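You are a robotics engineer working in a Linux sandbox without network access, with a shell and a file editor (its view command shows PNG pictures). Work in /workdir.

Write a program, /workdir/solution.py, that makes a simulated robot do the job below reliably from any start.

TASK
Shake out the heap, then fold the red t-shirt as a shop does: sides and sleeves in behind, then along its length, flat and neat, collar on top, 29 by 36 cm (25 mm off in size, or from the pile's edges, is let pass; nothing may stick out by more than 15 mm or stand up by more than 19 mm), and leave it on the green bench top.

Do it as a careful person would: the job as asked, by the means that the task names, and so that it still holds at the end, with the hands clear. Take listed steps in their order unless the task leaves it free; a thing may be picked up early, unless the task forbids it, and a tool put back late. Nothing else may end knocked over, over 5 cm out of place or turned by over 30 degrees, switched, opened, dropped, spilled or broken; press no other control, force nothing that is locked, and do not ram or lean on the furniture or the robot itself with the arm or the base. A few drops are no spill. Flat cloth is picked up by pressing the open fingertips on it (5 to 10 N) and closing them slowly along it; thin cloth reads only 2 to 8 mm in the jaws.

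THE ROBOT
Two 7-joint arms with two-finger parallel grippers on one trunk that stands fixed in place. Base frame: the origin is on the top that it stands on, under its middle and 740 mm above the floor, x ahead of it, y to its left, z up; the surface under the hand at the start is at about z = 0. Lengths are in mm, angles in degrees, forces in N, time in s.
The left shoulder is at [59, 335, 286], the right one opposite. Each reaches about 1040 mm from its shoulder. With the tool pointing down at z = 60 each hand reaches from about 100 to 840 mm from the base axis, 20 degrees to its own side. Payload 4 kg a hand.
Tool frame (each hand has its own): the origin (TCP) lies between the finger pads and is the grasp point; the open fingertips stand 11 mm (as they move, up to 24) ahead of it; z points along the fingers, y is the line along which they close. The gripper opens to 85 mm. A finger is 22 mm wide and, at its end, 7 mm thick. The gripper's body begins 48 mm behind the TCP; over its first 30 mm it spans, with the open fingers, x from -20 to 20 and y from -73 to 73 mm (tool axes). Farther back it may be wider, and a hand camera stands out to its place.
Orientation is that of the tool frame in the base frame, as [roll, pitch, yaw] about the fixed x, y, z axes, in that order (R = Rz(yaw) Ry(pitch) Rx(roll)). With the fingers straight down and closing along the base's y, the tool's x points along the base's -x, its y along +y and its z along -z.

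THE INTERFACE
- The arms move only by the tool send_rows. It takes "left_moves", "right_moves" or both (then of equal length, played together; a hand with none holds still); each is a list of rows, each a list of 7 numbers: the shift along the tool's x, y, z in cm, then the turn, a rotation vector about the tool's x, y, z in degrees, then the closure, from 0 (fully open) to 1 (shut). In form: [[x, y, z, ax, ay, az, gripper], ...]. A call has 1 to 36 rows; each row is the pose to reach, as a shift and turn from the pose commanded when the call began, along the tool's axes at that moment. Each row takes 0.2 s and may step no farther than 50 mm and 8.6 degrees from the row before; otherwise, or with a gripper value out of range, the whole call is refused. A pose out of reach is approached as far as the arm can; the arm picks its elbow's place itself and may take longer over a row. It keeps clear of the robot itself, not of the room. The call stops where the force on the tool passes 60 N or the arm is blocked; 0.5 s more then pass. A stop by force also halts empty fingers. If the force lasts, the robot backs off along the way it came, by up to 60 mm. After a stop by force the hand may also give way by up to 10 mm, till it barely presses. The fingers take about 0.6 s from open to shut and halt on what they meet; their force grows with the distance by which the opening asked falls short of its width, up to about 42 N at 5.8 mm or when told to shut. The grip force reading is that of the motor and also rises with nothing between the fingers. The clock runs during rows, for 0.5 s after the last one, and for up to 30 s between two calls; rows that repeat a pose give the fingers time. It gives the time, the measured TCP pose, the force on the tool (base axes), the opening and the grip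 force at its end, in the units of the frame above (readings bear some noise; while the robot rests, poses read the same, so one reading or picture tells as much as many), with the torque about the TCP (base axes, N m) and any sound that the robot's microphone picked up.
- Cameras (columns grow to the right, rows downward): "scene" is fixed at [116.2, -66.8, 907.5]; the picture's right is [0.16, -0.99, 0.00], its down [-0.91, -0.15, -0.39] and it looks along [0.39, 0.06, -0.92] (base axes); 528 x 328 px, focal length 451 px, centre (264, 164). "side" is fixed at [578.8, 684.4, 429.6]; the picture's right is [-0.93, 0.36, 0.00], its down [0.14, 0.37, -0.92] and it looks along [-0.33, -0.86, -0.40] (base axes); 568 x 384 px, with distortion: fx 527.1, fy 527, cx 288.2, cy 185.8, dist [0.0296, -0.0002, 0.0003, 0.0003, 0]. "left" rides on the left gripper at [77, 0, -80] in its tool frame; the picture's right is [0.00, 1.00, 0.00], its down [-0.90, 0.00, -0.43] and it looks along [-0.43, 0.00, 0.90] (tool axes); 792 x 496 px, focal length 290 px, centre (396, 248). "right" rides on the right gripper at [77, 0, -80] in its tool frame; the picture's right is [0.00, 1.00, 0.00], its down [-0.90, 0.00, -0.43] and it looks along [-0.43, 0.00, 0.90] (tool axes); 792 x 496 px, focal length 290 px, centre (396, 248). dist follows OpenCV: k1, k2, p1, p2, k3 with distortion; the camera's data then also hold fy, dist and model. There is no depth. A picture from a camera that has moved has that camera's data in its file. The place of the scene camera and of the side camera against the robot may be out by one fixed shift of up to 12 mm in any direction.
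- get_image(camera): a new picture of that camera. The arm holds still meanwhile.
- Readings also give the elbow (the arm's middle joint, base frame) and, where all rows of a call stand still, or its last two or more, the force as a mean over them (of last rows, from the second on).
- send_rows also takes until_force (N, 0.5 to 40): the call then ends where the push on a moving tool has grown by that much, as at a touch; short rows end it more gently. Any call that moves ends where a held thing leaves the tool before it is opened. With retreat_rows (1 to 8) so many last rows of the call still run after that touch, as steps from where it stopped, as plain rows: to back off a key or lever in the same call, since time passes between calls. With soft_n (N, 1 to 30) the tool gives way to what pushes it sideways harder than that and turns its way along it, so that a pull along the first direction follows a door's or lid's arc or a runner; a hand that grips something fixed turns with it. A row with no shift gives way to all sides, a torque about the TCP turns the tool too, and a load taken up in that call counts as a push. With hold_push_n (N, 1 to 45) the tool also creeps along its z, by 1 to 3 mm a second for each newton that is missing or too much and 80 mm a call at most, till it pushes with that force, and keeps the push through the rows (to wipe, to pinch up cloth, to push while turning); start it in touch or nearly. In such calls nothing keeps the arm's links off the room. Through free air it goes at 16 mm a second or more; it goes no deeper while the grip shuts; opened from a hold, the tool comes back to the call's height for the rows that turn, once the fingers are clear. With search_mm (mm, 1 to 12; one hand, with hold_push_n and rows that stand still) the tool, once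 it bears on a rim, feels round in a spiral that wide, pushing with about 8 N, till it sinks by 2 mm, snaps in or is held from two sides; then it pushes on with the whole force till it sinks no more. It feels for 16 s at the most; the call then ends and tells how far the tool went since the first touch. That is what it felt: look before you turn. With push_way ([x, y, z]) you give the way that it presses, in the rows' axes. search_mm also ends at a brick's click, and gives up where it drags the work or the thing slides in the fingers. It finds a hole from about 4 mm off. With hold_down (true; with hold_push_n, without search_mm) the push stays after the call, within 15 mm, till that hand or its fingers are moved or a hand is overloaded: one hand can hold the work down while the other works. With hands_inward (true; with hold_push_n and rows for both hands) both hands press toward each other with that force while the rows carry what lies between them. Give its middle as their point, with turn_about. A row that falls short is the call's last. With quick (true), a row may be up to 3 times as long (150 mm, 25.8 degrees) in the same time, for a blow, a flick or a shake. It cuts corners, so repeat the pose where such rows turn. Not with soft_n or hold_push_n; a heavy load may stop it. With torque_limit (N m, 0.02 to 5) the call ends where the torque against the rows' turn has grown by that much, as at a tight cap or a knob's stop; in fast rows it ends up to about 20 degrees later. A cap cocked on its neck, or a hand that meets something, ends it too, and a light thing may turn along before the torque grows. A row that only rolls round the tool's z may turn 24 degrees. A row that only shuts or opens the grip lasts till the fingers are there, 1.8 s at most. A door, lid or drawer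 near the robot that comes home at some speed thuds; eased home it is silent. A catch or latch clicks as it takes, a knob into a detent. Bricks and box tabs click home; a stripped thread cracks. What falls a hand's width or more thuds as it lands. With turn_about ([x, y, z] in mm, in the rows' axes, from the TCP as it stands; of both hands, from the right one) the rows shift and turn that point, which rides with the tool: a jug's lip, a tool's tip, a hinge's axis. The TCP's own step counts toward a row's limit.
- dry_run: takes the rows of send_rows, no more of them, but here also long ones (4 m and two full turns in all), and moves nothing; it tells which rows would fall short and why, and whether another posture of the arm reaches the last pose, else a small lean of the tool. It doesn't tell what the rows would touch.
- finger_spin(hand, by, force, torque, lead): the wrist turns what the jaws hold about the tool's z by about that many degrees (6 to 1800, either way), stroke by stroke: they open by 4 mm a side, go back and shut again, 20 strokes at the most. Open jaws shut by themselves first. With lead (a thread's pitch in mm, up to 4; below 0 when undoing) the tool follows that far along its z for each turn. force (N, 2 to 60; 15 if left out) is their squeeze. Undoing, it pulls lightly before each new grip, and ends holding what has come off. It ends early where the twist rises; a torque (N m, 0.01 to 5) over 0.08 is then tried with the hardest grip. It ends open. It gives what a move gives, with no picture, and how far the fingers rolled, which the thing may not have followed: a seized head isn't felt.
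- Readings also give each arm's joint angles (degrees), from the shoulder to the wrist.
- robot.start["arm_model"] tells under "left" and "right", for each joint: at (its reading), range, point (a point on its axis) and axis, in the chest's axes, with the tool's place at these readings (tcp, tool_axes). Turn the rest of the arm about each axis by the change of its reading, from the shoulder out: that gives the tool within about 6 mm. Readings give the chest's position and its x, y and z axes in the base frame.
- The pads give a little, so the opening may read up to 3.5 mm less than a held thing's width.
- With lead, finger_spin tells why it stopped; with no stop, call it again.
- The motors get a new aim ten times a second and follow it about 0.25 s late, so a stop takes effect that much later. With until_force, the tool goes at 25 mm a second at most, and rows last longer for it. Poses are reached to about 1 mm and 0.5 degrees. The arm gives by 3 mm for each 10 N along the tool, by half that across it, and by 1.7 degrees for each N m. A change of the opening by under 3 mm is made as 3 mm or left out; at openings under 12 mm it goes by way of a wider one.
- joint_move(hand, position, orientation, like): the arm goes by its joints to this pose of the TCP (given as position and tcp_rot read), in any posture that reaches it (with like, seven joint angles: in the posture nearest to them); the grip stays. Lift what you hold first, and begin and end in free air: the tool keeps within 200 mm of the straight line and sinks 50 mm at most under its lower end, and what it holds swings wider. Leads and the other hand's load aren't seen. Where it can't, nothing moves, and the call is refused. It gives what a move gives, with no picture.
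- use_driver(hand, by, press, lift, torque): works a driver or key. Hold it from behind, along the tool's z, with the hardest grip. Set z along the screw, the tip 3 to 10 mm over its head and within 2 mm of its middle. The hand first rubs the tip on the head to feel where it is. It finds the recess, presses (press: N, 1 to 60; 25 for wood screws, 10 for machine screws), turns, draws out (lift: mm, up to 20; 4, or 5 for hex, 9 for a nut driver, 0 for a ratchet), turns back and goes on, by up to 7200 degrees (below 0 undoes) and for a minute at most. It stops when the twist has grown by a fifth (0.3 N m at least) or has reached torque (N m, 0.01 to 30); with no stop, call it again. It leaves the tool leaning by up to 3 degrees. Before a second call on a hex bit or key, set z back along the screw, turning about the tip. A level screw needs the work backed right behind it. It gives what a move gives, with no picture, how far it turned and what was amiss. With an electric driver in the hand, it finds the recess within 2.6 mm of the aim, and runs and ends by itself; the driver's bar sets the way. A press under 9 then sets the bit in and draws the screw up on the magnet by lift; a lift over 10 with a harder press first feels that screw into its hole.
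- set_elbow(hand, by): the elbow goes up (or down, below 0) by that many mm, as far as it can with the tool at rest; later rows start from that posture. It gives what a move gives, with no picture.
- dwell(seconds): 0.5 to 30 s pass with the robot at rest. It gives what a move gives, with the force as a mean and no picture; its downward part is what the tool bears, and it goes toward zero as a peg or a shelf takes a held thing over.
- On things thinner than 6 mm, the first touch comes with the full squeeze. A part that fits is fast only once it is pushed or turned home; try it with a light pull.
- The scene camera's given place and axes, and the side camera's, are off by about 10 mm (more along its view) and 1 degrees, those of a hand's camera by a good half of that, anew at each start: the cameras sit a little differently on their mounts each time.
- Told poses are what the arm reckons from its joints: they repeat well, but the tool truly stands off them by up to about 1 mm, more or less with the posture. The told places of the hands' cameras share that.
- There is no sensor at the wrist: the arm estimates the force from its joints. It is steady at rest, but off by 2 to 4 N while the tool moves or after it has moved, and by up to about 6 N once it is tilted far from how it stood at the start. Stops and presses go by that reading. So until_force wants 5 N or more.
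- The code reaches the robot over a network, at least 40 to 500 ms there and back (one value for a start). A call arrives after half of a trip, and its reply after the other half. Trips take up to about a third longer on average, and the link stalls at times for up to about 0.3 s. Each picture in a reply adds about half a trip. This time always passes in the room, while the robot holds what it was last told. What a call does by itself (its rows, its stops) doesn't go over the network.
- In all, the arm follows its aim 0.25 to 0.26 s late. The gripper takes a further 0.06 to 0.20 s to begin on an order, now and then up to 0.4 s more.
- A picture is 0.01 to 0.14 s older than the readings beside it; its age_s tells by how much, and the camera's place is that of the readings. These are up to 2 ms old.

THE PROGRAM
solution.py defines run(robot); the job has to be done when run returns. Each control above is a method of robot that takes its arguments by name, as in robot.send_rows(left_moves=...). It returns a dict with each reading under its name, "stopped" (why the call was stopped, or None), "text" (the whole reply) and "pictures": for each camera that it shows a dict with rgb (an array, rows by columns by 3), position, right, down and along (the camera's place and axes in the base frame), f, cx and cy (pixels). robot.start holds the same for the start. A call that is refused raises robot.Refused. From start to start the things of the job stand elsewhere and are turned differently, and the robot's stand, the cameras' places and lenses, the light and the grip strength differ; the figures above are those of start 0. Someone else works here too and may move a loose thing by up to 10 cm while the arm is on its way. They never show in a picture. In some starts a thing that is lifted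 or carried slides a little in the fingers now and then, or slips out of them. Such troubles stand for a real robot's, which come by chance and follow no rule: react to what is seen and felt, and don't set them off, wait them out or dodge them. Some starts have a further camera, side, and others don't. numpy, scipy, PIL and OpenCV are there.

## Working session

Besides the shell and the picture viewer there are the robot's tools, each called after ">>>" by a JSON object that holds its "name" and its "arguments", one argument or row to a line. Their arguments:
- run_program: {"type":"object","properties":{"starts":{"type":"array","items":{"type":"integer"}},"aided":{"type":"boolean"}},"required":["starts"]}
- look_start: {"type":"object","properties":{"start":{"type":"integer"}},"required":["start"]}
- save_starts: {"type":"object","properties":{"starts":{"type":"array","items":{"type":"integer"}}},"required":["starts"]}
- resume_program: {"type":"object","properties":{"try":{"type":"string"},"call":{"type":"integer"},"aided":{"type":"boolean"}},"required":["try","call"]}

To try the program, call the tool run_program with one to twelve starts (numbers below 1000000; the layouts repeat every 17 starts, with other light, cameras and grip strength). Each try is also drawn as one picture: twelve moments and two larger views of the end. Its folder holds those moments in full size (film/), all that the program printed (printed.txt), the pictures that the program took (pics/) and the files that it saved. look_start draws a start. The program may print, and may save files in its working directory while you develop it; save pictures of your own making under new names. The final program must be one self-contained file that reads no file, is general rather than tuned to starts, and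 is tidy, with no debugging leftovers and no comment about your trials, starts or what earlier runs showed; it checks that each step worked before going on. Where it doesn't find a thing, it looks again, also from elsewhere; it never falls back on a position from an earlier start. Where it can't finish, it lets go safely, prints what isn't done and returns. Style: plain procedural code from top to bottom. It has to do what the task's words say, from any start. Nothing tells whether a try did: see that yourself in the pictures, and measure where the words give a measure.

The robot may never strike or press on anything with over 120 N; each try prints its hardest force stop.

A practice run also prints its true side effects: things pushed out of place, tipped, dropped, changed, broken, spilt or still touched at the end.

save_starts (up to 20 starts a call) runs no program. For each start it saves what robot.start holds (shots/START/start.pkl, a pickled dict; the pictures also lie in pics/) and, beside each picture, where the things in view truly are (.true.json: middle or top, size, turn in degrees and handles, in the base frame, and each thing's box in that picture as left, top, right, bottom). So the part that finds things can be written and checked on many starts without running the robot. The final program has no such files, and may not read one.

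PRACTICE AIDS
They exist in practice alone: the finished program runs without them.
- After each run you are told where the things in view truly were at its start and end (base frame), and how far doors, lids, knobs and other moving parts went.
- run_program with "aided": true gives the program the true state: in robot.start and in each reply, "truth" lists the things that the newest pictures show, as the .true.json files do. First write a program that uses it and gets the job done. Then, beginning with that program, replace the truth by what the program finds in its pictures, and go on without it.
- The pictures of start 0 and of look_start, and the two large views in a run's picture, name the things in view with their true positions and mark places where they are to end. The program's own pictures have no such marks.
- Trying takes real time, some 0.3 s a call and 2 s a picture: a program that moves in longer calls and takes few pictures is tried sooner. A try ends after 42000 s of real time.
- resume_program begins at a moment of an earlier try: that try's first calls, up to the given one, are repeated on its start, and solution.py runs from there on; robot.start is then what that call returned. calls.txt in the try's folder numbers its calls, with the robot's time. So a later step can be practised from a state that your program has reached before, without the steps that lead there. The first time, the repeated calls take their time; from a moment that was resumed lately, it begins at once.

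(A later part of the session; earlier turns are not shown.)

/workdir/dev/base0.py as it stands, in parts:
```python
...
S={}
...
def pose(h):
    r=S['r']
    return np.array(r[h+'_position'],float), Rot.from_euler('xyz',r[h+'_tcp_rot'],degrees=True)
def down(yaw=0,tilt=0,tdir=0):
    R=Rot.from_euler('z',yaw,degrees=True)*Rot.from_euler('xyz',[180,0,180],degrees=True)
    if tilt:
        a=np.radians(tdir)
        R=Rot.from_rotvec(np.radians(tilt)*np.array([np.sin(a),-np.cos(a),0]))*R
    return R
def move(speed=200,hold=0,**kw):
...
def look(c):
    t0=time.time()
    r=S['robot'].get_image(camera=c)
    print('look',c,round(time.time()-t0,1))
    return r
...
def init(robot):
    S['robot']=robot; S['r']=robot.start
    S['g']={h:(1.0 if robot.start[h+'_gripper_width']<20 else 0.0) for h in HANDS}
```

>>> {"name": "run_program", "arguments": {
  "starts": [0],
  "aided": true
}}

```text
start 0: the program ran to its end; ended at 14 s after 11 calls; force stops 0; side effects: shore tee is still touched; picture: runs/003_start0/film.png
truly, at the start (base frame, mm): green bench top top [348.0, -199.0, 0.0], turned 90.0 degrees; red t-shirt middle [428.0, 259.0, 44.0], its own corners (two of the hem, then the upper outer ends) [[520.0, 236.0, 5.0], [411.0, 245.0, 2.0], [548.0, 353.0, 12.0], [472.0, 179.0, 1.0]], the middle of its top edge [335.0, 327.0, 4.0], 12% lying open
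truly, at the end (base frame, mm): green bench top top [348.0, -199.0, 0.0], turned 90.0 degrees; red t-shirt middle [433.0, 160.0, 366.0], its own corners (two of the hem, then the upper outer ends) [[518.0, 218.0, 322.0], [433.0, 163.0, 390.0], [449.0, 163.0, 230.0], [510.0, 134.0, 155.0]], the middle of its top edge [394.0, 110.0, 176.0], 9% lying open
)] []
move clock 10.9 real 94.8 None [([427.1, 259.7, 398.7], [3.0, 1.5, -2.3], 14.0)] []
look scene 4.3
taken
dict_keys(['stopped', 'text', 'taken', 'truth', 'pictures'])
move clock 13.2 real 66.9 None [([424.4, 172.6, 522.9], [0.9, 1.9, -5.0], 14.0)] []
look scene 4.8
[{'name': 'red t-shirt', 'centre': [433.0, 159.0, 366.0], 'corners': [[327.0, 187.0, 506.0], [373.0, 80.0, 229.0], [560.0, 138.0, 287.0], [503.0, 243.0, 453.0]], 'top_z': 545.0, 'own_corners': [[518.0, 216.0, 321.0], [433.0, 162.0, 390.0], [450.0, 161.0, 230.0], [512.0, 127.0, 155.0]], 'lies_open': 0.09, 'neck': [393.0, 108.0, 176.0]}]
look side 7.1
[{'name': 'red t-shirt', 'centre': [434.0, 160.0, 366.0], 'corners': [[327.0, 187.0, 506.0], [374.0, 85.0, 228.0], [562.0, 134.0, 288.0], [503.0, 243.0, 453.0]], 'top_z': 545.0, 'own_corners': [[518.0, 218.0, 322.0], [433.0, 163.0, 390.0], [451.0, 164.0, 230.0], [516.0, 127.0, 155.0]], 'lies_open': 0.09, 'neck': [395.0, 113.0, 175.0]}]
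look right 6.9
[{'name': 'red t-shirt', 'centre': [434.0, 162.0, 366.0], 'corners': [[327.0, 188.0, 506.0], [373.0, 89.0, 227.0], [562.0, 136.0, 288.0], [503.0, 243.0, 454.0]], 'top_z': 545.0, 'own_corners': [[519.0, 218.0, 322.0], [433.0, 164.0, 390.0], [452.0, 170.0, 229.0], [515.0, 133.0, 155.0]], 'lies_open': 0.09, 'neck': [395.0, 118.0, 175.0]}]
look left 7.2
[{'name': 'red t-shirt', 'centre': [434.0, 162.0, 366.0], 'corners': [[327.0, 187.0, 506.0], [374.0, 87.0, 227.0], [560.0, 140.0, 287.0], [503.0, 243.0, 454.0]], 'top_z': 545.0, 'own_corners': [[519.0, 219.0, 322.0], [433.0, 164.0, 390.0], [452.0, 168.0, 229.0], [512.0, 136.0, 155.0]], 'lies_open': 0.09, 'neck': [395.0, 116.0, 175.0]}]
{'stopped': None, 'text': 'left hand would fall short: row 1 (row 1: joint 6 at its end (1 is at the shoulder); short by 297.0 mm and 0.0 degrees; no clear posture reaches the last pose from here)', 'left hand would fall short': 'row 1 (row 1: joint 6 at its end (1 is at the shoulder); short by 297.0 mm and 0.0 degrees; no clear posture reaches the last pose from here)', 'truth': [{'name': 'green bench top', 'top': [348.0, -199.0, 0.0], 'size': [1278.0, 780.0], 'yaw': 90.0}, {'name': 'red t-shirt', 'centre': [433.0, 160.0, 366.0], 'corners': [[327.0, 187.0, 506.0], [373.0, 83.0, 228.0], [559.0, 141.0, 287.0], [503.0, 243.0, 453.0]], 'top_z': 545.0, 'own_corners': [[518.0, 219.0, 322.0], [433.0, 163.0, 390.0], [449.0, 163.0, 230.0], [510.0, 135.0, 155.0]], 'lies_open': 0.09, 'neck': [394.0, 111.0, 175.0]}], 'pictures': {}}
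```

```bash
cd /workdir; ls -R runs/003_start0 | head -50; cat runs/003_start0/printed.txt | cut -c1-400; cat runs/003_start0/calls.txt
```

```text
runs/003_start0:
calls.txt
film
film.png
pics
printed.txt
solution.py

runs/003_start0/film:
00_0s.png
01_0s.png
02_8s.png
03_8s.png
04_8s.png
05_11s.png
06_11s.png
07_13s.png
08_13s.png
09_13s.png
10_14s.png
11_14s.png

runs/003_start0/pics:
000_left.json
000_left.png
000_right.json
000_right.png
000_scene.json
000_scene.png
000_side.json
000_side.png
006_scene.json
006_scene.png
008_scene.json
008_scene.png
009_side.json
009_side.png
010_right.json
010_right.png
011_left.json
011_left.png
[{'name': 'green bench top', 'top': [348.0, -199.0, 0.0], 'size': [1278.0, 780.0], 'yaw': 90.0}, {'name': 'red t-shirt', 'centre': [428.0, 259.0, 44.0], 'corners': [[342.0, 210.0, 62.0], [488.0, 161.0, 3.0], [539.0, 376.0, 7.0], [383.0, 383.0, 2.0]], 'top_z': 144.0, 'own_corners': [[520.0, 236.0, 5.0], [411.0, 245.0, 2.0], [548.0, 353.0, 12.0], [472.0, 179.0, 1.0]], 'lies_open': 0.12, 'neck': [335
['Refused', 'start']
move clock 1.4 real 3.4 None [([427.3, 258.8, 199.6], [0.6, 0.8, -1.4], 85.3)] []
clock: 1.4
left_position: [427.3, 258.8, 199.6]
left_tcp_rot: [-179.9, 0.2, 179.9]
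left_force: [0.6, 0.8, -1.4]
left_torque: [-0.2, 0.1, 0.11]
left_gripper_width: 85.3
left_grasp_force: 0.0
left_joint angles: [-26.0, 23.6, -49.6, 107.9, 21.1, 57.9, 147.5]
left_elbow: [204.0, 409.1, 672.9]
right_position: [531.9, -245.0, 245.3]
right_tcp_rot: [-180.0, 0.0, -179.9]
right_force: [0.4, 0.0, 0.1]
right_torque: [0.01, 0.04, 0.02]
right_gripper_width: 85.3
right_grasp_force: 0.1
right_joint angles: [-17.9, 33.7, -47.2, 83.0, 25.1, 74.1, 148.7]
right_elbow: [276.2, -408.0, 638.1]
left joints allow a turn about the tool's z of: [80.0, -360.0]
chest position: [0.0, 0.1, 286.0]
chest axes: [[1.0, 0.0, 0.0], [0.0, 1.0, 0.0], [0.0, 0.0, 1.0]]
dict_keys(['stopped', 'text', 'clock', 'left_position', 'left_tcp_rot', 'left_force', 'left_torque', 'left_gripper_width', 'left_grasp_force', 'left_joint angles', 'left_elbow', 'right_position', 'right_tcp_rot', 'right_force', 'right_torque', 'right_gripper_width', 'right_grasp_force', 'right_joint angles', 'right_elbow', "left joints allow a turn about the tool's z of", 'chest position', 'chest 
move clock 3.4 real 32.6 None [([427.8, 259.2, 60.0], [-1.9, 0.5, 3.0], 85.3)] []
move clock 8.3 real 201.2 None [([428.6, 258.8, 61.9], [0.2, 1.8, 4.5], 14.3)] []
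move clock 10.9 real 94.8 None [([427.1, 259.7, 398.7], [3.0, 1.5, -2.3], 14.0)] []
look scene 4.3
taken
dict_keys(['stopped', 'text', 'taken', 'truth', 'pictures'])
move clock 13.2 real 66.9 None [([424.4, 172.6, 522.9], [0.9, 1.9, -5.0], 14.0)] []
look scene 4.8
[{'name': 'red t-shirt', 'centre': [433.0, 159.0, 366.0], 'corners': [[327.0, 187.0, 506.0], [373.0, 80.0, 229.0], [560.0, 138.0, 287.0], [503.0, 243.0, 453.0]], 'top_z': 545.0, 'own_corners': [[518.0, 216.0, 321.0], [433.0, 162.0, 390.0], [450.0, 161.0, 230.0], [512.0, 127.0, 155.0]], 'lies_open': 0.09, 'neck': [393.0, 108.0, 176.0]}]
look side 7.1
[{'name': 'red t-shirt', 'centre': [434.0, 160.0, 366.0], 'corners': [[327.0, 187.0, 506.0], [374.0, 85.0, 228.0], [562.0, 134.0, 288.0], [503.0, 243.0, 453.0]], 'top_z': 545.0, 'own_corners': [[518.0, 218.0, 322.0], [433.0, 163.0, 390.0], [451.0, 164.0, 230.0], [516.0, 127.0, 155.0]], 'lies_open': 0.09, 'neck': [395.0, 113.0, 175.0]}]
look right 6.9
[{'name': 'red t-shirt', 'centre': [434.0, 162.0, 366.0], 'corners': [[327.0, 188.0, 506.0], [373.0, 89.0, 227.0], [562.0, 136.0, 288.0], [503.0, 243.0, 454.0]], 'top_z': 545.0, 'own_corners': [[519.0, 218.0, 322.0], [433.0, 164.0, 390.0], [452.0, 170.0, 229.0], [515.0, 133.0, 155.0]], 'lies_open': 0.09, 'neck': [395.0, 118.0, 175.0]}]
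look left 7.2
[{'name': 'red t-shirt', 'centre': [434.0, 162.0, 366.0], 'corners': [[327.0, 187.0, 506.0], [374.0, 87.0, 227.0], [560.0, 140.0, 287.0], [503.0, 243.0, 454.0]], 'top_z': 545.0, 'own_corners': [[519.0, 219.0, 322.0], [433.0, 164.0, 390.0], [452.0, 168.0, 229.0], [512.0, 136.0, 155.0]], 'lies_open': 0.09, 'neck': [395.0, 116.0, 175.0]}]
{'stopped': None, 'text': 'left hand would fall short: row 1 (row 1: joint 6 at its end (1 is at the shoulder); short by 297.0 mm and 0.0 degrees; no clear posture reaches the last pose from here)', 'left hand would fall short': 'row 1 (row 1: joint 6 at its end (1 is at the shoulder); short by 297.0 mm and 0.0 degrees; no clear posture reaches the last pose from here)', 'truth': [{'name': 'green 
1 1.4 s send_rows
2 3.4 s send_rows
3 8.3 s send_rows
4 10.9 s send_rows
5 11.0 s get_image
6 13.2 s send_rows
7 13.3 s get_image
8 13.5 s get_image
9 13.7 s get_image
10 13.9 s get_image
11 14.1 s dry_run
```

View /workdir/runs/003_start0/film.png

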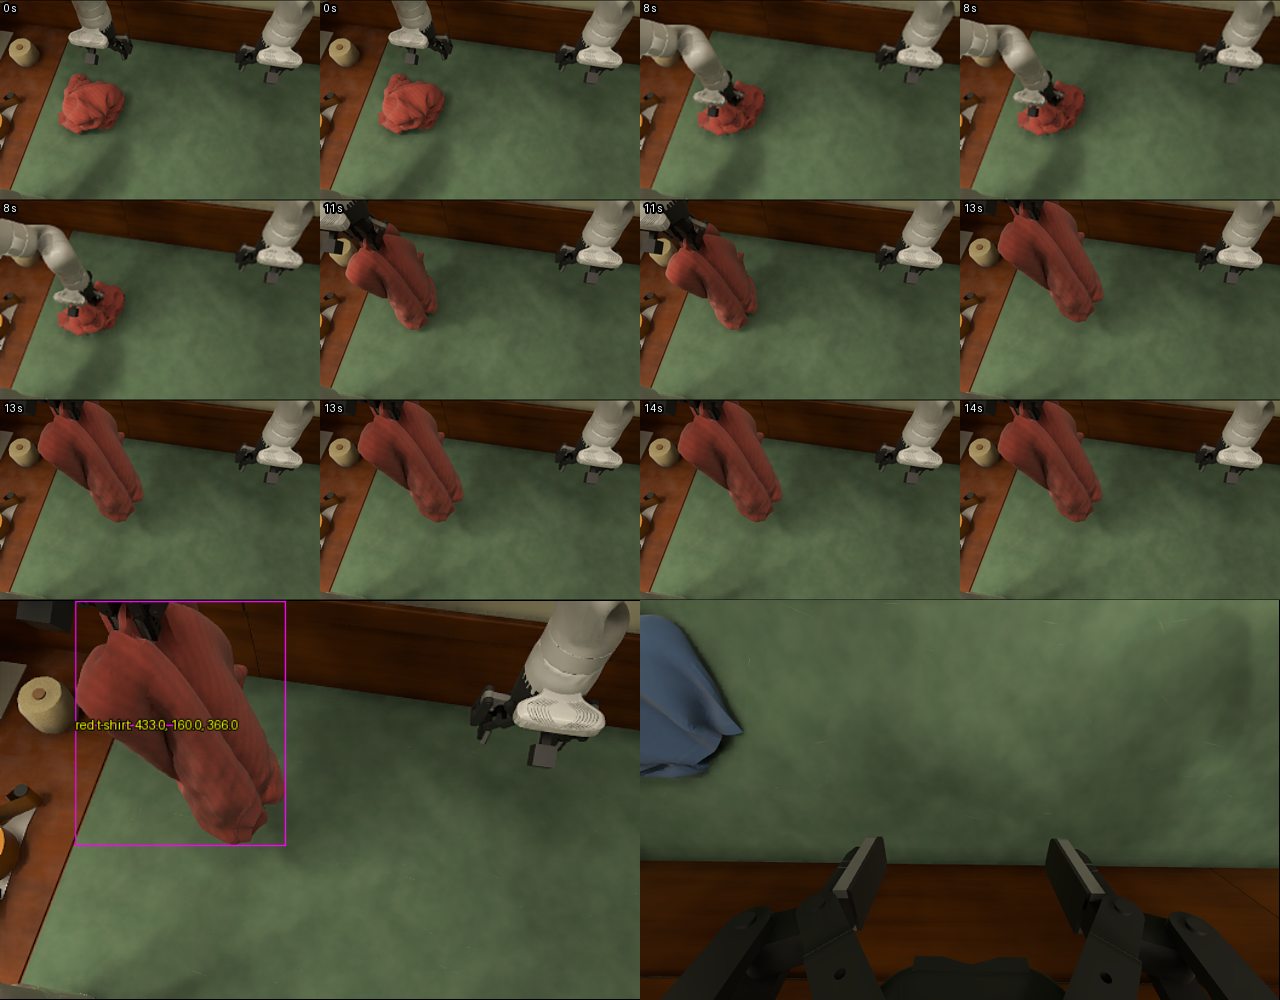

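```bash
cd /workdir; which gcc cc g++ clang tcc as ld rustc go node java perl ffmpeg; python3 -c "
import pkgutil; print(sorted(m.name for m in pkgutil.iter_modules() if 'site-packages' in str(getattr(m.module_finder,'path',''))))"; lscpu | egrep "Model name|Flags|MHz" | cut -c1-900; python3 - <<'E'
import cv2,numpy as np
d='runs/003_start0/pics/'
a=cv2.imread(d+'009_side.png');b=cv2.imread(d+'011_left.png')
a=cv2.resize(a,(734,496))
cv2.imwrite('v/a.png',np.hstack([a,b]))
ims=[]
for i in (1,2,3,6,7,9,11,12,14):
    ims.append(cv2.resize(cv2.imread(f'shots/{i}/pics/000_side.png'),(480,324)))
cv2.imwrite('v/b.png',np.vstack([np.hstack(ims[i:i+3]) for i in range(0,9,3)]))
E
```

```text
['OpenGL', 'PIL', 'absl', 'etils', 'fsspec', 'glfw', 'importlib_resources', 'mujoco', 'numpy', 'scipy', 'typing_extensions', 'zipp']which: no gcc in (/usr/local/sbin:/usr/local/bin:/usr/sbin:/usr/bin:/sbin:/bin)
which: no cc in (/usr/local/sbin:/usr/local/bin:/usr/sbin:/usr/bin:/sbin:/bin)
which: no g++ in (/usr/local/sbin:/usr/local/bin:/usr/sbin:/usr/bin:/sbin:/bin)
which: no clang in (/usr/local/sbin:/usr/local/bin:/usr/sbin:/usr/bin:/sbin:/bin)
which: no tcc in (/usr/local/sbin:/usr/local/bin:/usr/sbin:/usr/bin:/sbin:/bin)
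which: no as in (/usr/local/sbin:/usr/local/bin:/usr/sbin:/usr/bin:/sbin:/bin)
which: no ld in (/usr/local/sbin:/usr/local/bin:/usr/sbin:/usr/bin:/sbin:/bin)
which: no rustc in (/usr/local/sbin:/usr/local/bin:/usr/sbin:/usr/bin:/sbin:/bin)
which: no go in (/usr/local/sbin:/usr/local/bin:/usr/sbin:/usr/bin:/sbin:/bin)
which: no node in (/usr/local/sbin:/usr/local/bin:/usr/sbin:/usr/bin:/sbin:/bin)
which: no java in (/usr/local/sbin:/usr/local/bin:/usr/sbin:/usr/bin:/sbin:/bin)
which: no perl in (/usr/local/sbin:/usr/local/bin:/usr/sbin:/usr/bin:/sbin:/bin)
which: no ffmpeg in (/usr/local/sbin:/usr/local/bin:/usr/sbin:/usr/bin:/sbin:/bin)
bash: lscpu: command not found
```

View /workdir/v/a.png

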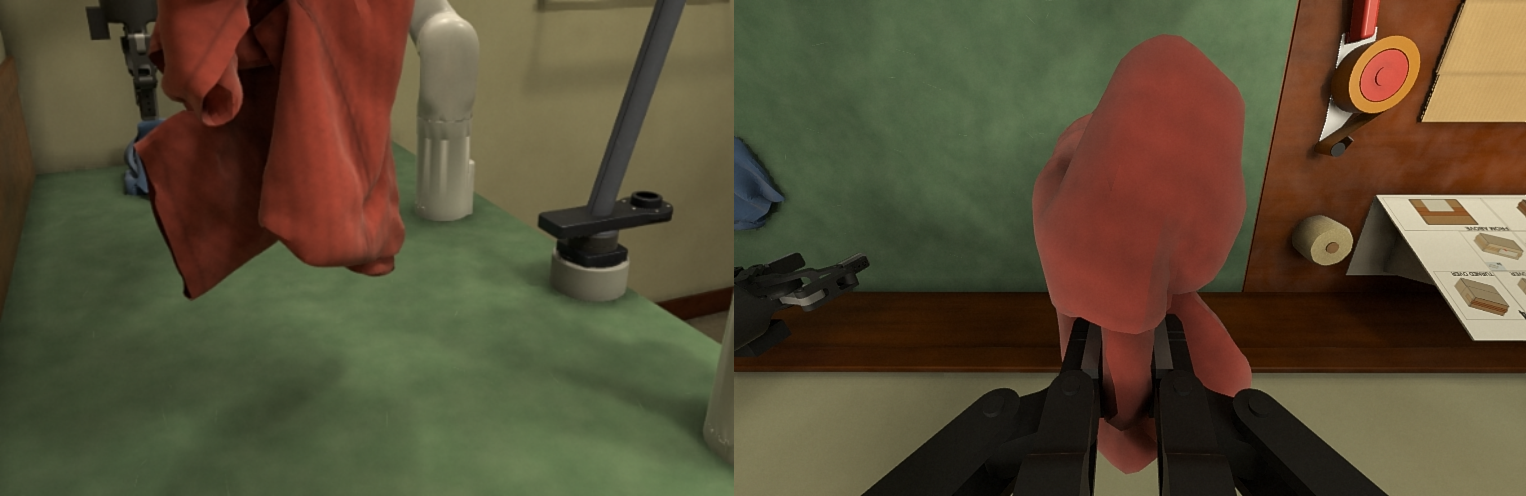

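View /workdir/v/b.png

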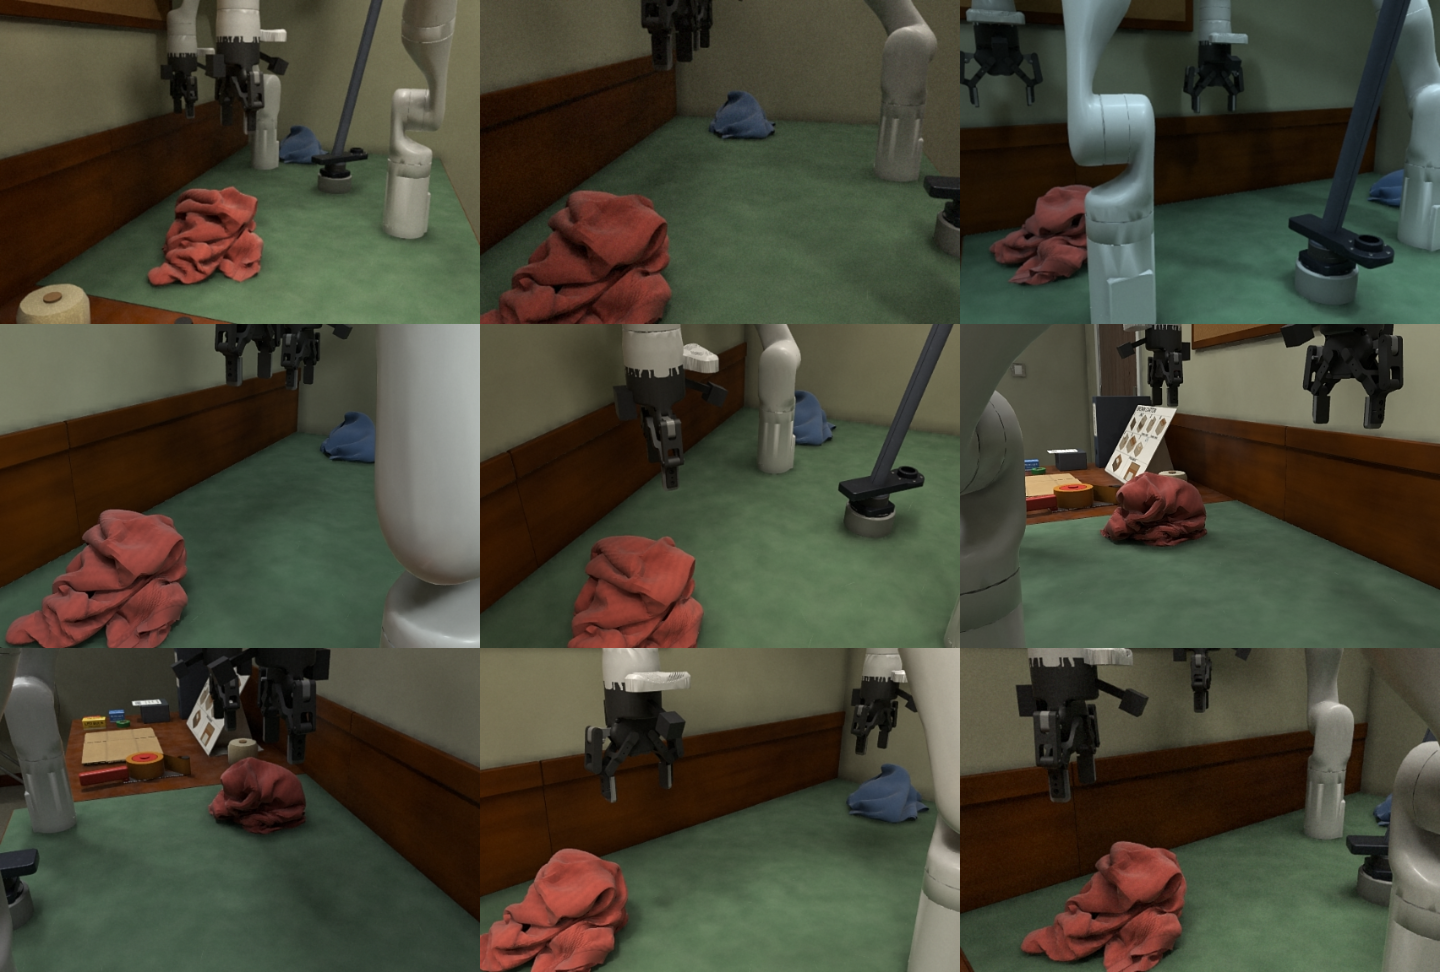

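```bash
cd /workdir; cat > dev/kin.py <<'E'
import numpy as np,pickle
from scipy.spatial.transform import Rotation as Rot
def rotm(ax,a):
    K=np.array([[0,-ax[2],ax[1]],[ax[2],0,-ax[0]],[-ax[1],ax[0],0]])
    return np.eye(3)+np.sin(a)*K+(1-np.cos(a))*K@K
def fk(m,q,chest=(0,0,286)):
    R=np.eye(3);t=np.zeros(3);P=[];A=[]
    for i in range(7):
        ax=np.array(m['axis'][i]);ax=ax/np.linalg.norm(ax);p=np.array(m['point'][i])
        P.append(R@p+t+chest);A.append(R@ax)
        Ri=rotm(ax,np.radians(q[i]-m['at'][i]))
        t=t+R@(p-Ri@p);R=R@Ri
    return R@np.array(m['tcp'])+t+chest,R@np.array(m['tool_axes']).T,np.array(P),np.array(A)
def jac(p,P,A):
    return np.vstack([np.cross(A,p-P).T/300,A.T])
def ik(m,q,p,R,it=30):
    q=np.array(q,float);lo,hi=np.array(m['range']).T
    for _ in range(it):
        pc,Rc,P,A=fk(m,q)
        e=np.r_[(p-pc)/300,Rot.from_matrix(R@Rc.T).as_rotvec()]
        if np.linalg.norm(e)<1e-3:break
        J=jac(pc,P,A);free=np.ones(7)
        for _ in range(3):
            Jf=J*free
            dq=np.degrees(Jf.T@np.linalg.solve(Jf@Jf.T+1e-3*np.eye(6),e))
            dq*=min(1,15/np.abs(dq).max())
            bad=((q+dq<lo)|(q+dq>hi))&(free>0)
            if not bad.any():break
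            free[bad]=0
        q=np.clip(q+dq,lo,hi)
    return q,np.linalg.norm(e)*300
if __name__=='__main__':
    M=pickle.load(open('shots/0/start.pkl','rb'))['arm_model']
    np.set_printoptions(precision=1,suppress=True)
    for i in range(17):
        d=pickle.load(open(f'shots/{i}/start.pkl','rb'))
        o=[]
        for h in('left','right'):
            q=np.array(d[h+'_joint angles']);p,R,P,A=fk(M[h],q)
            s,e,w=P[1],P[3],P[5];n=(w-s)/np.linalg.norm(w-s);up=np.array([0,0,1.])-n*n[2];up/=np.linalg.norm(up)
            sw=np.degrees(np.arctan2((e-s)@np.cross(up,n),(e-s)@up))
            o.append(f"{q} sw {sw:.0f} err {np.linalg.norm(p-d[h+'_position']):.1f}")
        print(i,*o)
    print(ik(M['left'],M['left']['at'],np.array([427.3, 258.8, 199.6]),np.diag([-1.,1,-1])))
E
python3 dev/kin.py
```

```text
0 [ -9.1  33.3 -46.1  83.7  24.4  73.3 140.8] sw 27 err 0.6 [-17.9  33.7 -47.2  83.1  25.1  74.1 148.7] sw -28 err 0.4
1 [-39.7  31.8 -64.9  86.6  29.   80.  153.2] sw 35 err 0.5 [ 21.   26.9 -20.1  82.8   9.5  71.9 137.9] sw -11 err 0.3
2 [ -6.1  16.9 -39.1  90.7  10.8  76.  145.8] sw 14 err 0.7 [-25.2  33.7 -66.5  82.6  30.8  83.5 138.9] sw -38 err 0.6
3 [   8.8   13.9   33.2   93.4   -7.8   75.1 -154.3] sw -10 err 0.5 [ 46.7  22.4   0.   83.8   0.   73.8 133.4] sw -1 err 0.1
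4 [-29.   31.2 -68.5  80.8  28.8  87.1 142.1] sw 38 err 0.4 [ -0.3  20.1 -38.7  83.9  12.6  80.3 141.2] sw -16 err 0.5
5 [  33.2   31.1   57.2   89.6  -26.9   74.  -152.3] sw -30 err 1.1 [ -9.4  33.5 -46.1  84.3  24.6  72.7 140.7] sw -27 err 0.5
6 [ 24.8  12.6 -17.5  88.3   3.8  79.7 137.4] sw 5 err 0.3 [-31.6  22.8 -69.5  98.2  22.1  74.6 137.6] sw -28 err 0.3
7 [ 20.7  27.  -20.2  83.8   9.4  70.8 138. ] sw 11 err 0.6 [-40.2  25.9 -85.1  91.7  25.9  86.2 133.9] sw -37 err 0.4
8 [-22.9  34.1 -59.3  89.9  30.1  73.5 139.1] sw 34 err 0.9 [ -1.9  19.4 -38.8  86.3  12.2  78.5 142.3] sw -16 err 0.5
9 [ -4.9  18.4 -39.8  89.7  12.   76.4 143.7] sw 15 err 0.8 [-36.5  36.5 -72.1  84.   34.6  84.4 144.6] sw -43 err 0.3
10 [ -3.8  15.9 -36.6  85.3   9.5  81.9 146.8] sw 13 err 0.5 [-29.7  26.8 -54.5  96.   23.1  69.3 149.8] sw -26 err 0.5
11 [ -3.4  20.3 -38.   95.2  13.2  69.1 142.4] sw 15 err 0.6 [ -4.8  20.8 -43.3  87.9  14.5  77.  140.2] sw -18 err 0.4
12 [ -13.6   22.3   30.1   90.3  -11.6   70.5 -134.3] sw -13 err 0.5 [ 46.1  24.9  -2.2  86.4   1.   68.7 131.6] sw -2 err 0.6
13 [ -5.9  13.2 -34.3  89.3   7.4  79.9 151. ] sw 10 err 0.4 [-23.2  34.4 -60.7  88.9  30.8  74.9 138.5] sw -35 err 0.6
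14 [-30.6  32.5 -66.1  90.1  30.3  77.4 141. ] sw 36 err 0.2 [ 11.    7.8 -26.8  92.9   3.5  80.1 141.8] sw -5 err 0.3
15 [  7.2  20.2 -30.5  81.6  10.2  81.  142.2] sw 13 err 0.2 [-26.1  28.3 -52.   96.2  23.9  67.3 148.1] sw -26 err 0.4
16 [ -9.3  17.3 -39.8  98.3  11.8  68.6 146.4] sw 14 err 0.7 [ -6.1  33.4 -42.3  83.5  23.   72.  141.4] sw -25 err 0.5
(array([-25.9,  23.7, -49.6, 107.8,  21.2,  58.1, 147.3]), np.float64(0.0283979565148347))
```

```bash
cd /workdir; cat dev/base0.py > solution.py; cat >> solution.py <<'E'
def run(robot):
    init(robot)
    print('T0',time.time())
    b=[t for t in robot.start['truth'] if 'bench' in t['name']][0]
    a=np.radians(b['yaw']); u=np.array([np.cos(a),np.sin(a),0]); v=np.array([np.sin(a),-np.cos(a),0])
    c=np.array(b['top']); wall=c@v+390; end=c@u+639
    yaw=b['yaw']-90
    pl=pose('left')[0]; pr=pose('right')[0]
    pl=pl-v*max(0,pl@v-(wall-170)); pr=pr-v*max(0,pr@v-(wall-170))
    pl[2]=pr[2]=480
    move(left=(pl,down(yaw/2),0),right=(pr,down(yaw/2),0))
    print(S['r']['left_joint angles'],S['r']['right_joint angles'])
    look('left');look('right')
    move(left=(pl+[0,0,150],down(yaw,70,yaw),1))
    print(S['r']['left_joint angles'],S['r']['right_joint angles'])
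    look('left')
    print('T1',time.time())
E
```

```text
(no output)
```

>>> {"name": "run_program", "arguments": {
  "starts": [0,1,3,4,5,6,7,9,12,13,14,16],
  "aided": true
}}

```text
start 0: the program ran to its end; ended at 5 s after 5 calls; force stops 0; side effects: none; picture: runs/004_start0/film.png
truly, at the start (base frame, mm): green bench top top [348.0, -199.0, 0.0], turned 90.0 degrees; red t-shirt middle [428.0, 259.0, 44.0], its own corners (two of the hem, then the upper outer ends) [[520.0, 236.0, 5.0], [411.0, 245.0, 2.0], [548.0, 353.0, 12.0], [472.0, 179.0, 1.0]], the middle of its top edge [335.0, 327.0, 4.0], 12% lying open
truly, at the end (base frame, mm): green bench top top [348.0, -199.0, 0.0], turned 90.0 degrees; red t-shirt middle [428.0, 259.0, 44.0], its own corners (two of the hem, then the upper outer ends) [[520.0, 236.0, 5.0], [411.0, 245.0, 2.0], [548.0, 353.0, 12.0], [472.0, 179.0, 1.0]], the middle of its top edge [335.0, 327.0, 4.0], 12% lying open
T0 1798591825.126045
move clock 1.9 real 4.3 None [([511.8, 177.2, 479.7], [-0.5, 3.9, -2.0], 85.3), ([531.5, -245.1, 479.4], [0.9, -2.5, 1.6], 85.3)] []
[2.0, 31.5, -45.8, 38.2, 24.7, 116.3, 148.4] [-6.4, 32.1, -46.6, 37.5, 25.6, 116.8, 156.7]
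look left 1.4
look right 1.4
move clock 4.7 real 6.3 None [([514.4, 177.7, 629.7], [1.7, 7.2, -1.1], 0.0)] []
[-21.8, -17.8, -40.7, 93.7, 20.8, 35.8, 145.6] [-6.3, 32.1, -46.6, 37.4, 25.6, 116.8, 156.7]
look left 1.4
T1 1798591839.8872492

start 1: the program ran to its end; ended at 7 s after 5 calls; force stops 0; side effects: none; picture: runs/004_start1/film.png
truly, at the start (base frame, mm): green bench top top [105.0, 37.0, 0.0], turned 45.0 degrees; red t-shirt middle [516.0, 244.0, 44.0], its own corners (two of the hem, then the upper outer ends) [[596.0, 193.0, 5.0], [496.0, 236.0, 2.0], [658.0, 297.0, 12.0], [533.0, 155.0, 1.0]], the middle of its top edge [448.0, 338.0, 4.0], 12% lying open; red tape gun middle [584.0, 645.0, 29.0], turned -35.0 degrees; twine spool middle [822.0, 415.0, 39.0], turned 45.0 degrees
truly, at the end (base frame, mm): green bench top top [105.0, 37.0, 0.0], turned 45.0 degrees; red t-shirt middle [516.0, 244.0, 44.0], its own corners (two of the hem, then the upper outer ends) [[596.0, 193.0, 5.0], [496.0, 236.0, 2.0], [658.0, 297.0, 12.0], [533.0, 155.0, 1.0]], the middle of its top edge [448.0, 338.0, 4.0], 12% lying open
T0 1798591825.7614105
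move clock 2.4 real 5.6 None [([494.4, 329.8, 478.7], [-1.0, -0.3, 1.2], 85.1), ([385.4, 8.0, 479.6], [0.9, -0.5, -1.2], 85.1)] []
[-32.4, 33.7, -81.1, 50.5, 38.3, 117.0, 175.5] [38.1, 26.4, -18.2, 41.2, 8.7, 113.3, 106.6]
look left 1.6
look right 1.9
move clock 6.0 real 7.5 None [([497.3, 329.7, 631.3], [-0.7, -2.6, -1.0], 0.0)] []
[-67.7, 62.5, -149.2, 83.6, 57.8, 74.8, 175.3] [38.0, 26.4, -18.3, 41.2, 8.7, 113.3, 106.6]
look left 2.4
T1 1798591844.749574

start 3: the program ran to its end; ended at 5 s after 5 calls; force stops 0; side effects: none; picture: runs/004_start3/film.png
truly, at the start (base frame, mm): green bench top top [148.0, -99.0, 0.0], turned 90.0 degrees; red t-shirt middle [340.0, 359.0, 44.0], its own corners (two of the hem, then the upper outer ends) [[434.0, 354.0, 5.0], [326.0, 342.0, 2.0], [438.0, 475.0, 12.0], [399.0, 290.0, 1.0]], the middle of its top edge [235.0, 408.0, 4.0], 12% lying open; twine spool middle [388.0, 675.0, 39.0], turned 90.0 degrees
truly, at the end (base frame, mm): green bench top top [148.0, -99.0, 0.0], turned 90.0 degrees; red t-shirt middle [340.0, 359.0, 44.0], its own corners (two of the hem, then the upper outer ends) [[434.0, 354.0, 5.0], [326.0, 342.0, 2.0], [438.0, 475.0, 12.0], [399.0, 290.0, 1.0]], the middle of its top edge [235.0, 408.0, 4.0], 12% lying open
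T0 1798591822.5578246
move clock 2.0 real 5.0 None [([367.5, 445.6, 480.1], [0.7, -0.1, 0.2], 85.3), ([368.1, 6.3, 480.1], [0.4, -1.3, 0.1], 85.3)] []
[10.0, 3.0, 33.7, 72.0, -1.7, 105.4, -156.8] [46.4, 23.0, -2.0, 45.4, 0.8, 111.6, 132.1]
look left 1.5
look right 1.2
move clock 4.8 real 5.8 None [([368.7, 446.5, 629.9], [2.9, -2.0, -1.6], 0.0)] []
[2.8, -38.0, 22.6, 103.5, -12.8, 46.5, -152.6] [46.4, 23.0, -2.0, 45.4, 0.8, 111.6, 132.1]
look left 1.3
T1 1798591837.3947656

start 4: the program ran to its end; ended at 4 s after 5 calls; force stops 0; side effects: none; picture: runs/004_start4/film.png
truly, at the start (base frame, mm): green bench top top [105.0, -33.0, 0.0], turned 45.0 degrees; red t-shirt middle [469.0, 237.0, 44.0], its own corners (two of the hem, then the upper outer ends) [[535.0, 170.0, 5.0], [448.0, 234.0, 2.0], [620.0, 255.0, 12.0], [465.0, 146.0, 1.0]], the middle of its top edge [425.0, 344.0, 4.0], 12% lying open
truly, at the end (base frame, mm): green bench top top [105.0, -33.0, 0.0], turned 45.0 degrees; red t-shirt middle [469.0, 237.0, 44.0], its own corners (two of the hem, then the upper outer ends) [[535.0, 170.0, 5.0], [448.0, 234.0, 2.0], [620.0, 255.0, 12.0], [465.0, 146.0, 1.0]], the middle of its top edge [425.0, 344.0, 4.0], 12% lying open
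T0 1798591792.949159
move clock 1.7 real 4.9 None [([485.2, 243.7, 479.8], [-0.1, 1.9, 1.6], 85.1), ([374.7, -74.2, 480.5], [-0.6, 2.2, 4.1], 85.1)] []
[-19.0, 31.2, -72.1, 49.4, 32.8, 116.0, 167.8] [16.4, 17.8, -37.1, 56.5, 11.3, 108.6, 109.1]
look left 1.3
look right 1.1
move clock 4.4 real 8.5 None [([484.4, 242.7, 630.1], [4.0, -0.5, -1.9], 0.0)] []
[-71.5, 53.9, -142.4, 91.6, 52.5, 59.7, 169.3] [16.6, 18.0, -37.1, 56.4, 11.5, 108.8, 109.1]
look left 1.2
T1 1798591810.03627

start 5: the program ran to its end; ended at 7 s after 5 calls; force stops 0; side effects: none; picture: runs/004_start5/film.png
truly, at the start (base frame, mm): green bench top top [348.0, -149.0, 0.0], turned 90.0 degrees; red t-shirt middle [405.0, 314.0, 44.0], its own corners (two of the hem, then the upper outer ends) [[500.0, 308.0, 5.0], [392.0, 296.0, 2.0], [505.0, 428.0, 12.0], [464.0, 243.0, 1.0]], the middle of its top edge [301.0, 363.0, 4.0], 12% lying open; twine spool middle [588.0, 625.0, 39.0], turned 90.0 degrees; red tape gun middle [257.0, 619.0, 29.0], turned 10.0 degrees
truly, at the end (base frame, mm): green bench top top [348.0, -149.0, 0.0], turned 90.0 degrees; red t-shirt middle [405.0, 314.0, 44.0], its own corners (two of the hem, then the upper outer ends) [[500.0, 308.0, 5.0], [392.0, 296.0, 2.0], [505.0, 428.0, 12.0], [464.0, 243.0, 1.0]], the middle of its top edge [301.0, 363.0, 4.0], 12% lying open
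T0 1798591826.4815753
move clock 2.1 real 5.2 None [([519.4, 349.7, 480.2], [-0.2, -1.7, 0.4], 85.2), ([512.3, -179.1, 480.9], [-0.9, 0.7, 0.7], 85.2)] []
[22.7, 28.0, 57.7, 45.7, -26.1, 115.8, -160.4] [1.9, 31.6, -45.8, 37.8, 24.8, 116.6, 148.7]
look left 1.4
look right 1.8
move clock 6.9 real 11.4 None [([521.1, 351.4, 630.3], [0.6, 0.5, -0.9], 0.0)] []
[-10.8, -19.1, -1.6, 99.3, -17.8, 31.4, -162.0] [1.9, 31.6, -45.8, 37.8, 24.9, 116.7, 148.7]
look left 2.2
T1 1798591848.5235314

start 6: the program ran to its end; ended at 6 s after 5 calls; force stops 0; side effects: none; picture: runs/004_start6/film.png
truly, at the start (base frame, mm): green bench top top [298.0, -249.0, 0.0], turned 90.0 degrees; red t-shirt middle [499.0, 243.0, 44.0], its own corners (two of the hem, then the upper outer ends) [[593.0, 252.0, 5.0], [489.0, 223.0, 2.0], [579.0, 372.0, 12.0], [568.0, 183.0, 1.0]], the middle of its top edge [388.0, 274.0, 4.0], 12% lying open
truly, at the end (base frame, mm): green bench top top [298.0, -249.0, 0.0], turned 90.0 degrees; red t-shirt middle [499.0, 243.0, 44.0], its own corners (two of the hem, then the upper outer ends) [[593.0, 252.0, 5.0], [489.0, 223.0, 2.0], [579.0, 372.0, 12.0], [568.0, 183.0, 1.0]], the middle of its top edge [388.0, 274.0, 4.0], 12% lying open
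T0 1798591826.4687326
move clock 1.7 real 3.6 None [([366.5, 83.7, 480.3], [0.0, -1.3, -0.7], 85.2), ([409.0, -210.6, 480.6], [2.1, 0.5, 0.0], 85.2)] []
[26.1, 13.7, -18.4, 59.5, 4.5, 107.3, 137.3] [-25.5, 19.4, -70.6, 63.0, 19.3, 109.0, 142.6]
look left 2.2
look right 1.8
move clock 5.2 real 7.7 None [([368.6, 82.4, 630.0], [-0.1, -0.7, 1.0], 0.0)] []
[38.5, -10.4, -36.0, 91.6, 61.8, 78.3, 101.8] [-25.4, 19.5, -70.5, 63.1, 19.4, 109.2, 142.6]
look left 2.3
T1 1798591844.0783687

start 7: the program ran to its end; ended at 8 s after 5 calls; force stops 0; side effects: none; picture: runs/004_start7/film.png
truly, at the start (base frame, mm): green bench top top [105.0, -104.0, 0.0], turned 45.0 degrees; red t-shirt middle [523.0, 90.0, 44.0], its own corners (two of the hem, then the upper outer ends) [[607.0, 47.0, 4.0], [504.0, 80.0, 2.0], [660.0, 155.0, 12.0], [548.0, 3.0, 1.0]], the middle of its top edge [447.0, 177.0, 4.0], 12% lying open
truly, at the end (base frame, mm): green bench top top [105.0, -104.0, 0.0], turned 45.0 degrees; red t-shirt middle [523.0, 90.0, 44.0], its own corners (two of the hem, then the upper outer ends) [[607.0, 47.0, 4.0], [504.0, 80.0, 2.0], [660.0, 155.0, 12.0], [548.0, 3.0, 1.0]], the middle of its top edge [447.0, 177.0, 4.0], 12% lying open
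T0 1798591793.2422655
move clock 2.1 real 4.6 None [([455.6, 64.7, 479.9], [0.1, 0.6, 0.8], 85.1), ([349.5, -169.9, 480.3], [0.4, -0.2, 1.7], 85.1)] []
[23.4, 28.6, -26.1, 38.6, 13.4, 114.7, 161.6] [-28.7, 14.8, -79.0, 69.1, 15.1, 107.4, 112.1]
look left 1.8
look right 2.1
move clock 7.4 real 11.8 None [([455.5, 64.1, 630.2], [0.6, 0.7, 0.8], 0.0)] []
[-75.3, 29.5, -135.1, 95.9, 41.4, 37.4, 159.1] [-28.7, 14.8, -79.1, 69.1, 15.1, 107.4, 112.2]
look left 2.0
T1 1798591815.5421703

start 9: the program ran to its end; ended at 4 s after 5 calls; force stops 0; side effects: none; picture: runs/004_start9/film.png
truly, at the start (base frame, mm): green bench top top [348.0, -249.0, 0.0], turned 90.0 degrees; red t-shirt middle [419.0, 195.0, 44.0], its own corners (two of the hem, then the upper outer ends) [[511.0, 216.0, 5.0], [411.0, 174.0, 2.0], [481.0, 333.0, 12.0], [496.0, 145.0, 1.0]], the middle of its top edge [305.0, 212.0, 4.0], 12% lying open
truly, at the end (base frame, mm): green bench top top [348.0, -249.0, 0.0], turned 90.0 degrees; red t-shirt middle [419.0, 195.0, 44.0], its own corners (two of the hem, then the upper outer ends) [[511.0, 216.0, 5.0], [411.0, 174.0, 2.0], [481.0, 333.0, 12.0], [496.0, 145.0, 1.0]], the middle of its top edge [305.0, 212.0, 4.0], 12% lying open
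T0 1798591792.970482
move clock 1.7 real 4.8 None [([429.3, 162.0, 479.9], [-1.3, -1.2, -0.7], 85.3), ([502.5, -297.4, 480.2], [-1.2, 1.2, 1.1], 85.3)] []
[-0.1, 18.5, -40.4, 56.4, 12.4, 108.9, 145.2] [-24.1, 31.9, -70.1, 47.2, 33.6, 116.4, 153.7]
look left 1.7
look right 1.1
move clock 4.3 real 8.3 None [([429.6, 161.6, 629.9], [-3.8, -2.1, -0.7], 0.0)] []
[-10.5, -27.0, -35.7, 97.6, 22.0, 42.9, 140.8] [-23.9, 31.9, -70.1, 47.1, 33.6, 116.5, 153.7]
look left 1.3
T1 1798591810.1644566

start 12: the program ran to its end; ended at 6 s after 5 calls; force stops 0; side effects: none; picture: runs/004_start12/film.png
truly, at the start (base frame, mm): green bench top top [348.0, 201.0, 0.0], turned 90.0 degrees; red t-shirt middle [522.0, 673.0, 44.0], its own corners (two of the hem, then the upper outer ends) [[616.0, 686.0, 4.0], [513.0, 653.0, 2.0], [595.0, 806.0, 12.0], [594.0, 617.0, 1.0]], the middle of its top edge [410.0, 699.0, 4.0], 12% lying open; blue shorts middle [474.0, -300.0, 33.0], its own corners (two of the hem, then the upper outer ends) [[520.0, -311.0, 1.0], [511.0, -181.0, 1.0], [406.0, -182.0, 6.0], [381.0, -331.0, 2.0]], the middle of its top edge [454.0, -225.0, 1.0], 18% lying open
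truly, at the end (base frame, mm): green bench top top [348.0, 201.0, 0.0], turned 90.0 degrees; red t-shirt middle [522.0, 673.0, 44.0], its own corners (two of the hem, then the upper outer ends) [[616.0, 686.0, 4.0], [513.0, 653.0, 2.0], [595.0, 806.0, 12.0], [594.0, 617.0, 1.0]], the middle of its top edge [410.0, 699.0, 4.0], 12% lying open
T0 1798591793.2499058
move clock 1.9 real 5.3 None [([427.4, 581.1, 480.4], [0.1, -0.1, 0.1], 85.1), ([375.0, 17.4, 479.8], [-0.6, 0.8, -2.1], 85.1)] []
[-17.5, 21.8, 32.6, 49.2, -12.4, 111.6, -136.5] [46.9, 25.2, -1.5, 41.9, 0.7, 112.8, 132.0]
look left 2.0
look right 2.0
move clock 5.2 real 8.3 None [([428.3, 582.9, 629.6], [-1.1, -0.6, -2.6], 0.0)] []
[-24.0, -10.3, 39.0, 91.6, -58.5, 67.8, -106.4] [46.9, 25.2, -1.5, 41.8, 0.7, 112.9, 132.0]
look left 2.3
T1 1798591813.2462673

start 13: the program ran to its end; ended at 4 s after 5 calls; force stops 0; side effects: none; picture: runs/004_start13/film.png
truly, at the start (base frame, mm): green bench top top [248.0, -199.0, 0.0], turned 90.0 degrees; red t-shirt middle [425.0, 228.0, 44.0], its own corners (two of the hem, then the upper outer ends) [[519.0, 241.0, 5.0], [416.0, 208.0, 2.0], [499.0, 361.0, 12.0], [497.0, 172.0, 1.0]], the middle of its top edge [313.0, 254.0, 4.0], 12% lying open
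truly, at the end (base frame, mm): green bench top top [248.0, -199.0, 0.0], turned 90.0 degrees; red t-shirt middle [425.0, 228.0, 44.0], its own corners (two of the hem, then the upper outer ends) [[519.0, 241.0, 5.0], [416.0, 208.0, 2.0], [499.0, 361.0, 12.0], [497.0, 172.0, 1.0]], the middle of its top edge [313.0, 254.0, 4.0], 12% lying open
T0 1798591825.5920458
move clock 1.8 real 3.5 None [([417.9, 189.9, 480.0], [0.7, -0.3, -0.4], 85.0), ([468.0, -224.5, 480.5], [-1.6, -0.2, -0.5], 85.0)] []
[-2.5, 14.2, -34.8, 60.7, 8.4, 107.4, 151.1] [-16.6, 26.1, -63.1, 52.7, 25.2, 112.5, 146.3]
look left 1.3
look right 1.0
move clock 4.3 real 5.8 None [([417.7, 190.3, 630.2], [0.3, -0.2, 0.5], 0.0)] []
[-9.7, -30.4, -29.0, 99.7, 14.4, 42.1, 150.3] [-16.4, 26.2, -63.0, 52.7, 25.3, 112.6, 146.2]
look left 1.3
T1 1798591838.4983432

start 14: the program ran to its end; ended at 5 s after 5 calls; force stops 0; side effects: none; picture: runs/004_start14/film.png
truly, at the start (base frame, mm): green bench top top [35.0, -33.0, 0.0], turned 45.0 degrees; red t-shirt middle [456.0, 147.0, 44.0], its own corners (two of the hem, then the upper outer ends) [[537.0, 99.0, 5.0], [436.0, 137.0, 2.0], [596.0, 204.0, 12.0], [477.0, 58.0, 1.0]], the middle of its top edge [385.0, 238.0, 4.0], 12% lying open; twine spool middle [752.0, 344.0, 39.0], turned 45.0 degrees; red tape gun middle [513.0, 574.0, 29.0], turned -35.0 degrees
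truly, at the end (base frame, mm): green bench top top [35.0, -33.0, 0.0], turned 45.0 degrees; red t-shirt middle [456.0, 147.0, 44.0], its own corners (two of the hem, then the upper outer ends) [[537.0, 99.0, 5.0], [436.0, 137.0, 2.0], [596.0, 204.0, 12.0], [477.0, 58.0, 1.0]], the middle of its top edge [385.0, 238.0, 4.0], 12% lying open
T0 1798591791.9009352
move clock 1.8 real 5.2 None [([480.7, 253.2, 480.4], [0.4, -0.9, -0.3], 85.1), ([302.4, -77.1, 480.6], [0.2, 0.2, -0.6], 85.1)] []
[-21.5, 29.9, -71.9, 51.1, 31.5, 114.9, 169.3] [22.1, 8.1, -29.9, 66.8, 4.3, 105.9, 107.2]
look left 1.4
look right 1.1
move clock 5.3 real 10.0 None [([481.9, 252.6, 629.3], [-1.7, 0.5, -1.0], 0.0)] []
[-71.8, 54.9, -143.3, 91.3, 52.6, 61.2, 169.5] [22.0, 8.2, -29.8, 66.9, 4.2, 105.9, 107.0]
look left 1.6
T1 1798591811.268294

start 16: the program ran to its end; ended at 5 s after 5 calls; force stops 0; side effects: none; picture: runs/004_start16/film.png
truly, at the start (base frame, mm): green bench top top [298.0, -199.0, 0.0], turned 90.0 degrees; red t-shirt middle [415.0, 226.0, 44.0], its own corners (two of the hem, then the upper outer ends) [[500.0, 268.0, 5.0], [412.0, 204.0, 2.0], [443.0, 375.0, 12.0], [501.0, 195.0, 1.0]], the middle of its top edge [300.0, 216.0, 4.0], 12% lying open
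truly, at the end (base frame, mm): green bench top top [298.0, -199.0, 0.0], turned 90.0 degrees; red t-shirt middle [415.0, 226.0, 44.0], its own corners (two of the hem, then the upper outer ends) [[500.0, 268.0, 5.0], [412.0, 204.0, 2.0], [443.0, 375.0, 12.0], [501.0, 195.0, 1.0]], the middle of its top edge [300.0, 216.0, 4.0], 12% lying open
T0 1798591792.4684215
move clock 2.2 real 7.2 None [([418.7, 189.2, 480.3], [0.0, 0.2, -0.5], 85.1), ([515.8, -170.1, 479.9], [0.8, -1.4, 0.0], 85.1)] []
[-6.0, 15.2, -41.0, 60.5, 10.4, 107.6, 149.2] [4.7, 32.1, -42.1, 35.9, 23.6, 117.1, 149.1]
look left 1.7
look right 2.0
move clock 5.1 real 6.9 None [([420.0, 188.3, 630.6], [-0.5, -0.7, 0.4], 0.0)] []
[-13.7, -31.0, -30.1, 99.3, 9.8, 41.6, 154.2] [4.8, 32.1, -42.1, 35.9, 23.6, 117.1, 149.1]
look left 1.8
T1 1798591812.179681
```

```bash
cd /workdir; for d in runs/0*; do [ -f $d/printed.txt ] && echo $d $(grep -h '^T[01]' $d/printed.txt | cut -c1-15); done
```

```text
runs/003_start0
runs/004_start0 T0 1798591825.1 T1 1798591839.8
runs/004_start1 T0 1798591825.7 T1 1798591844.7
runs/004_start12 T0 1798591793.2 T1 1798591813.2
runs/004_start13 T0 1798591825.5 T1 1798591838.4
runs/004_start14 T0 1798591791.9 T1 1798591811.2
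runs/004_start16 T0 1798591792.4 T1 1798591812.1
runs/004_start3 T0 1798591822.5 T1 1798591837.3
runs/004_start4 T0 1798591792.9 T1 1798591810.0
runs/004_start5 T0 1798591826.4 T1 1798591848.5
runs/004_start6 T0 1798591826.4 T1 1798591844.0
runs/004_start7 T0 1798591793.2 T1 1798591815.5
runs/004_start9 T0 1798591792.9 T1 1798591810.1
```

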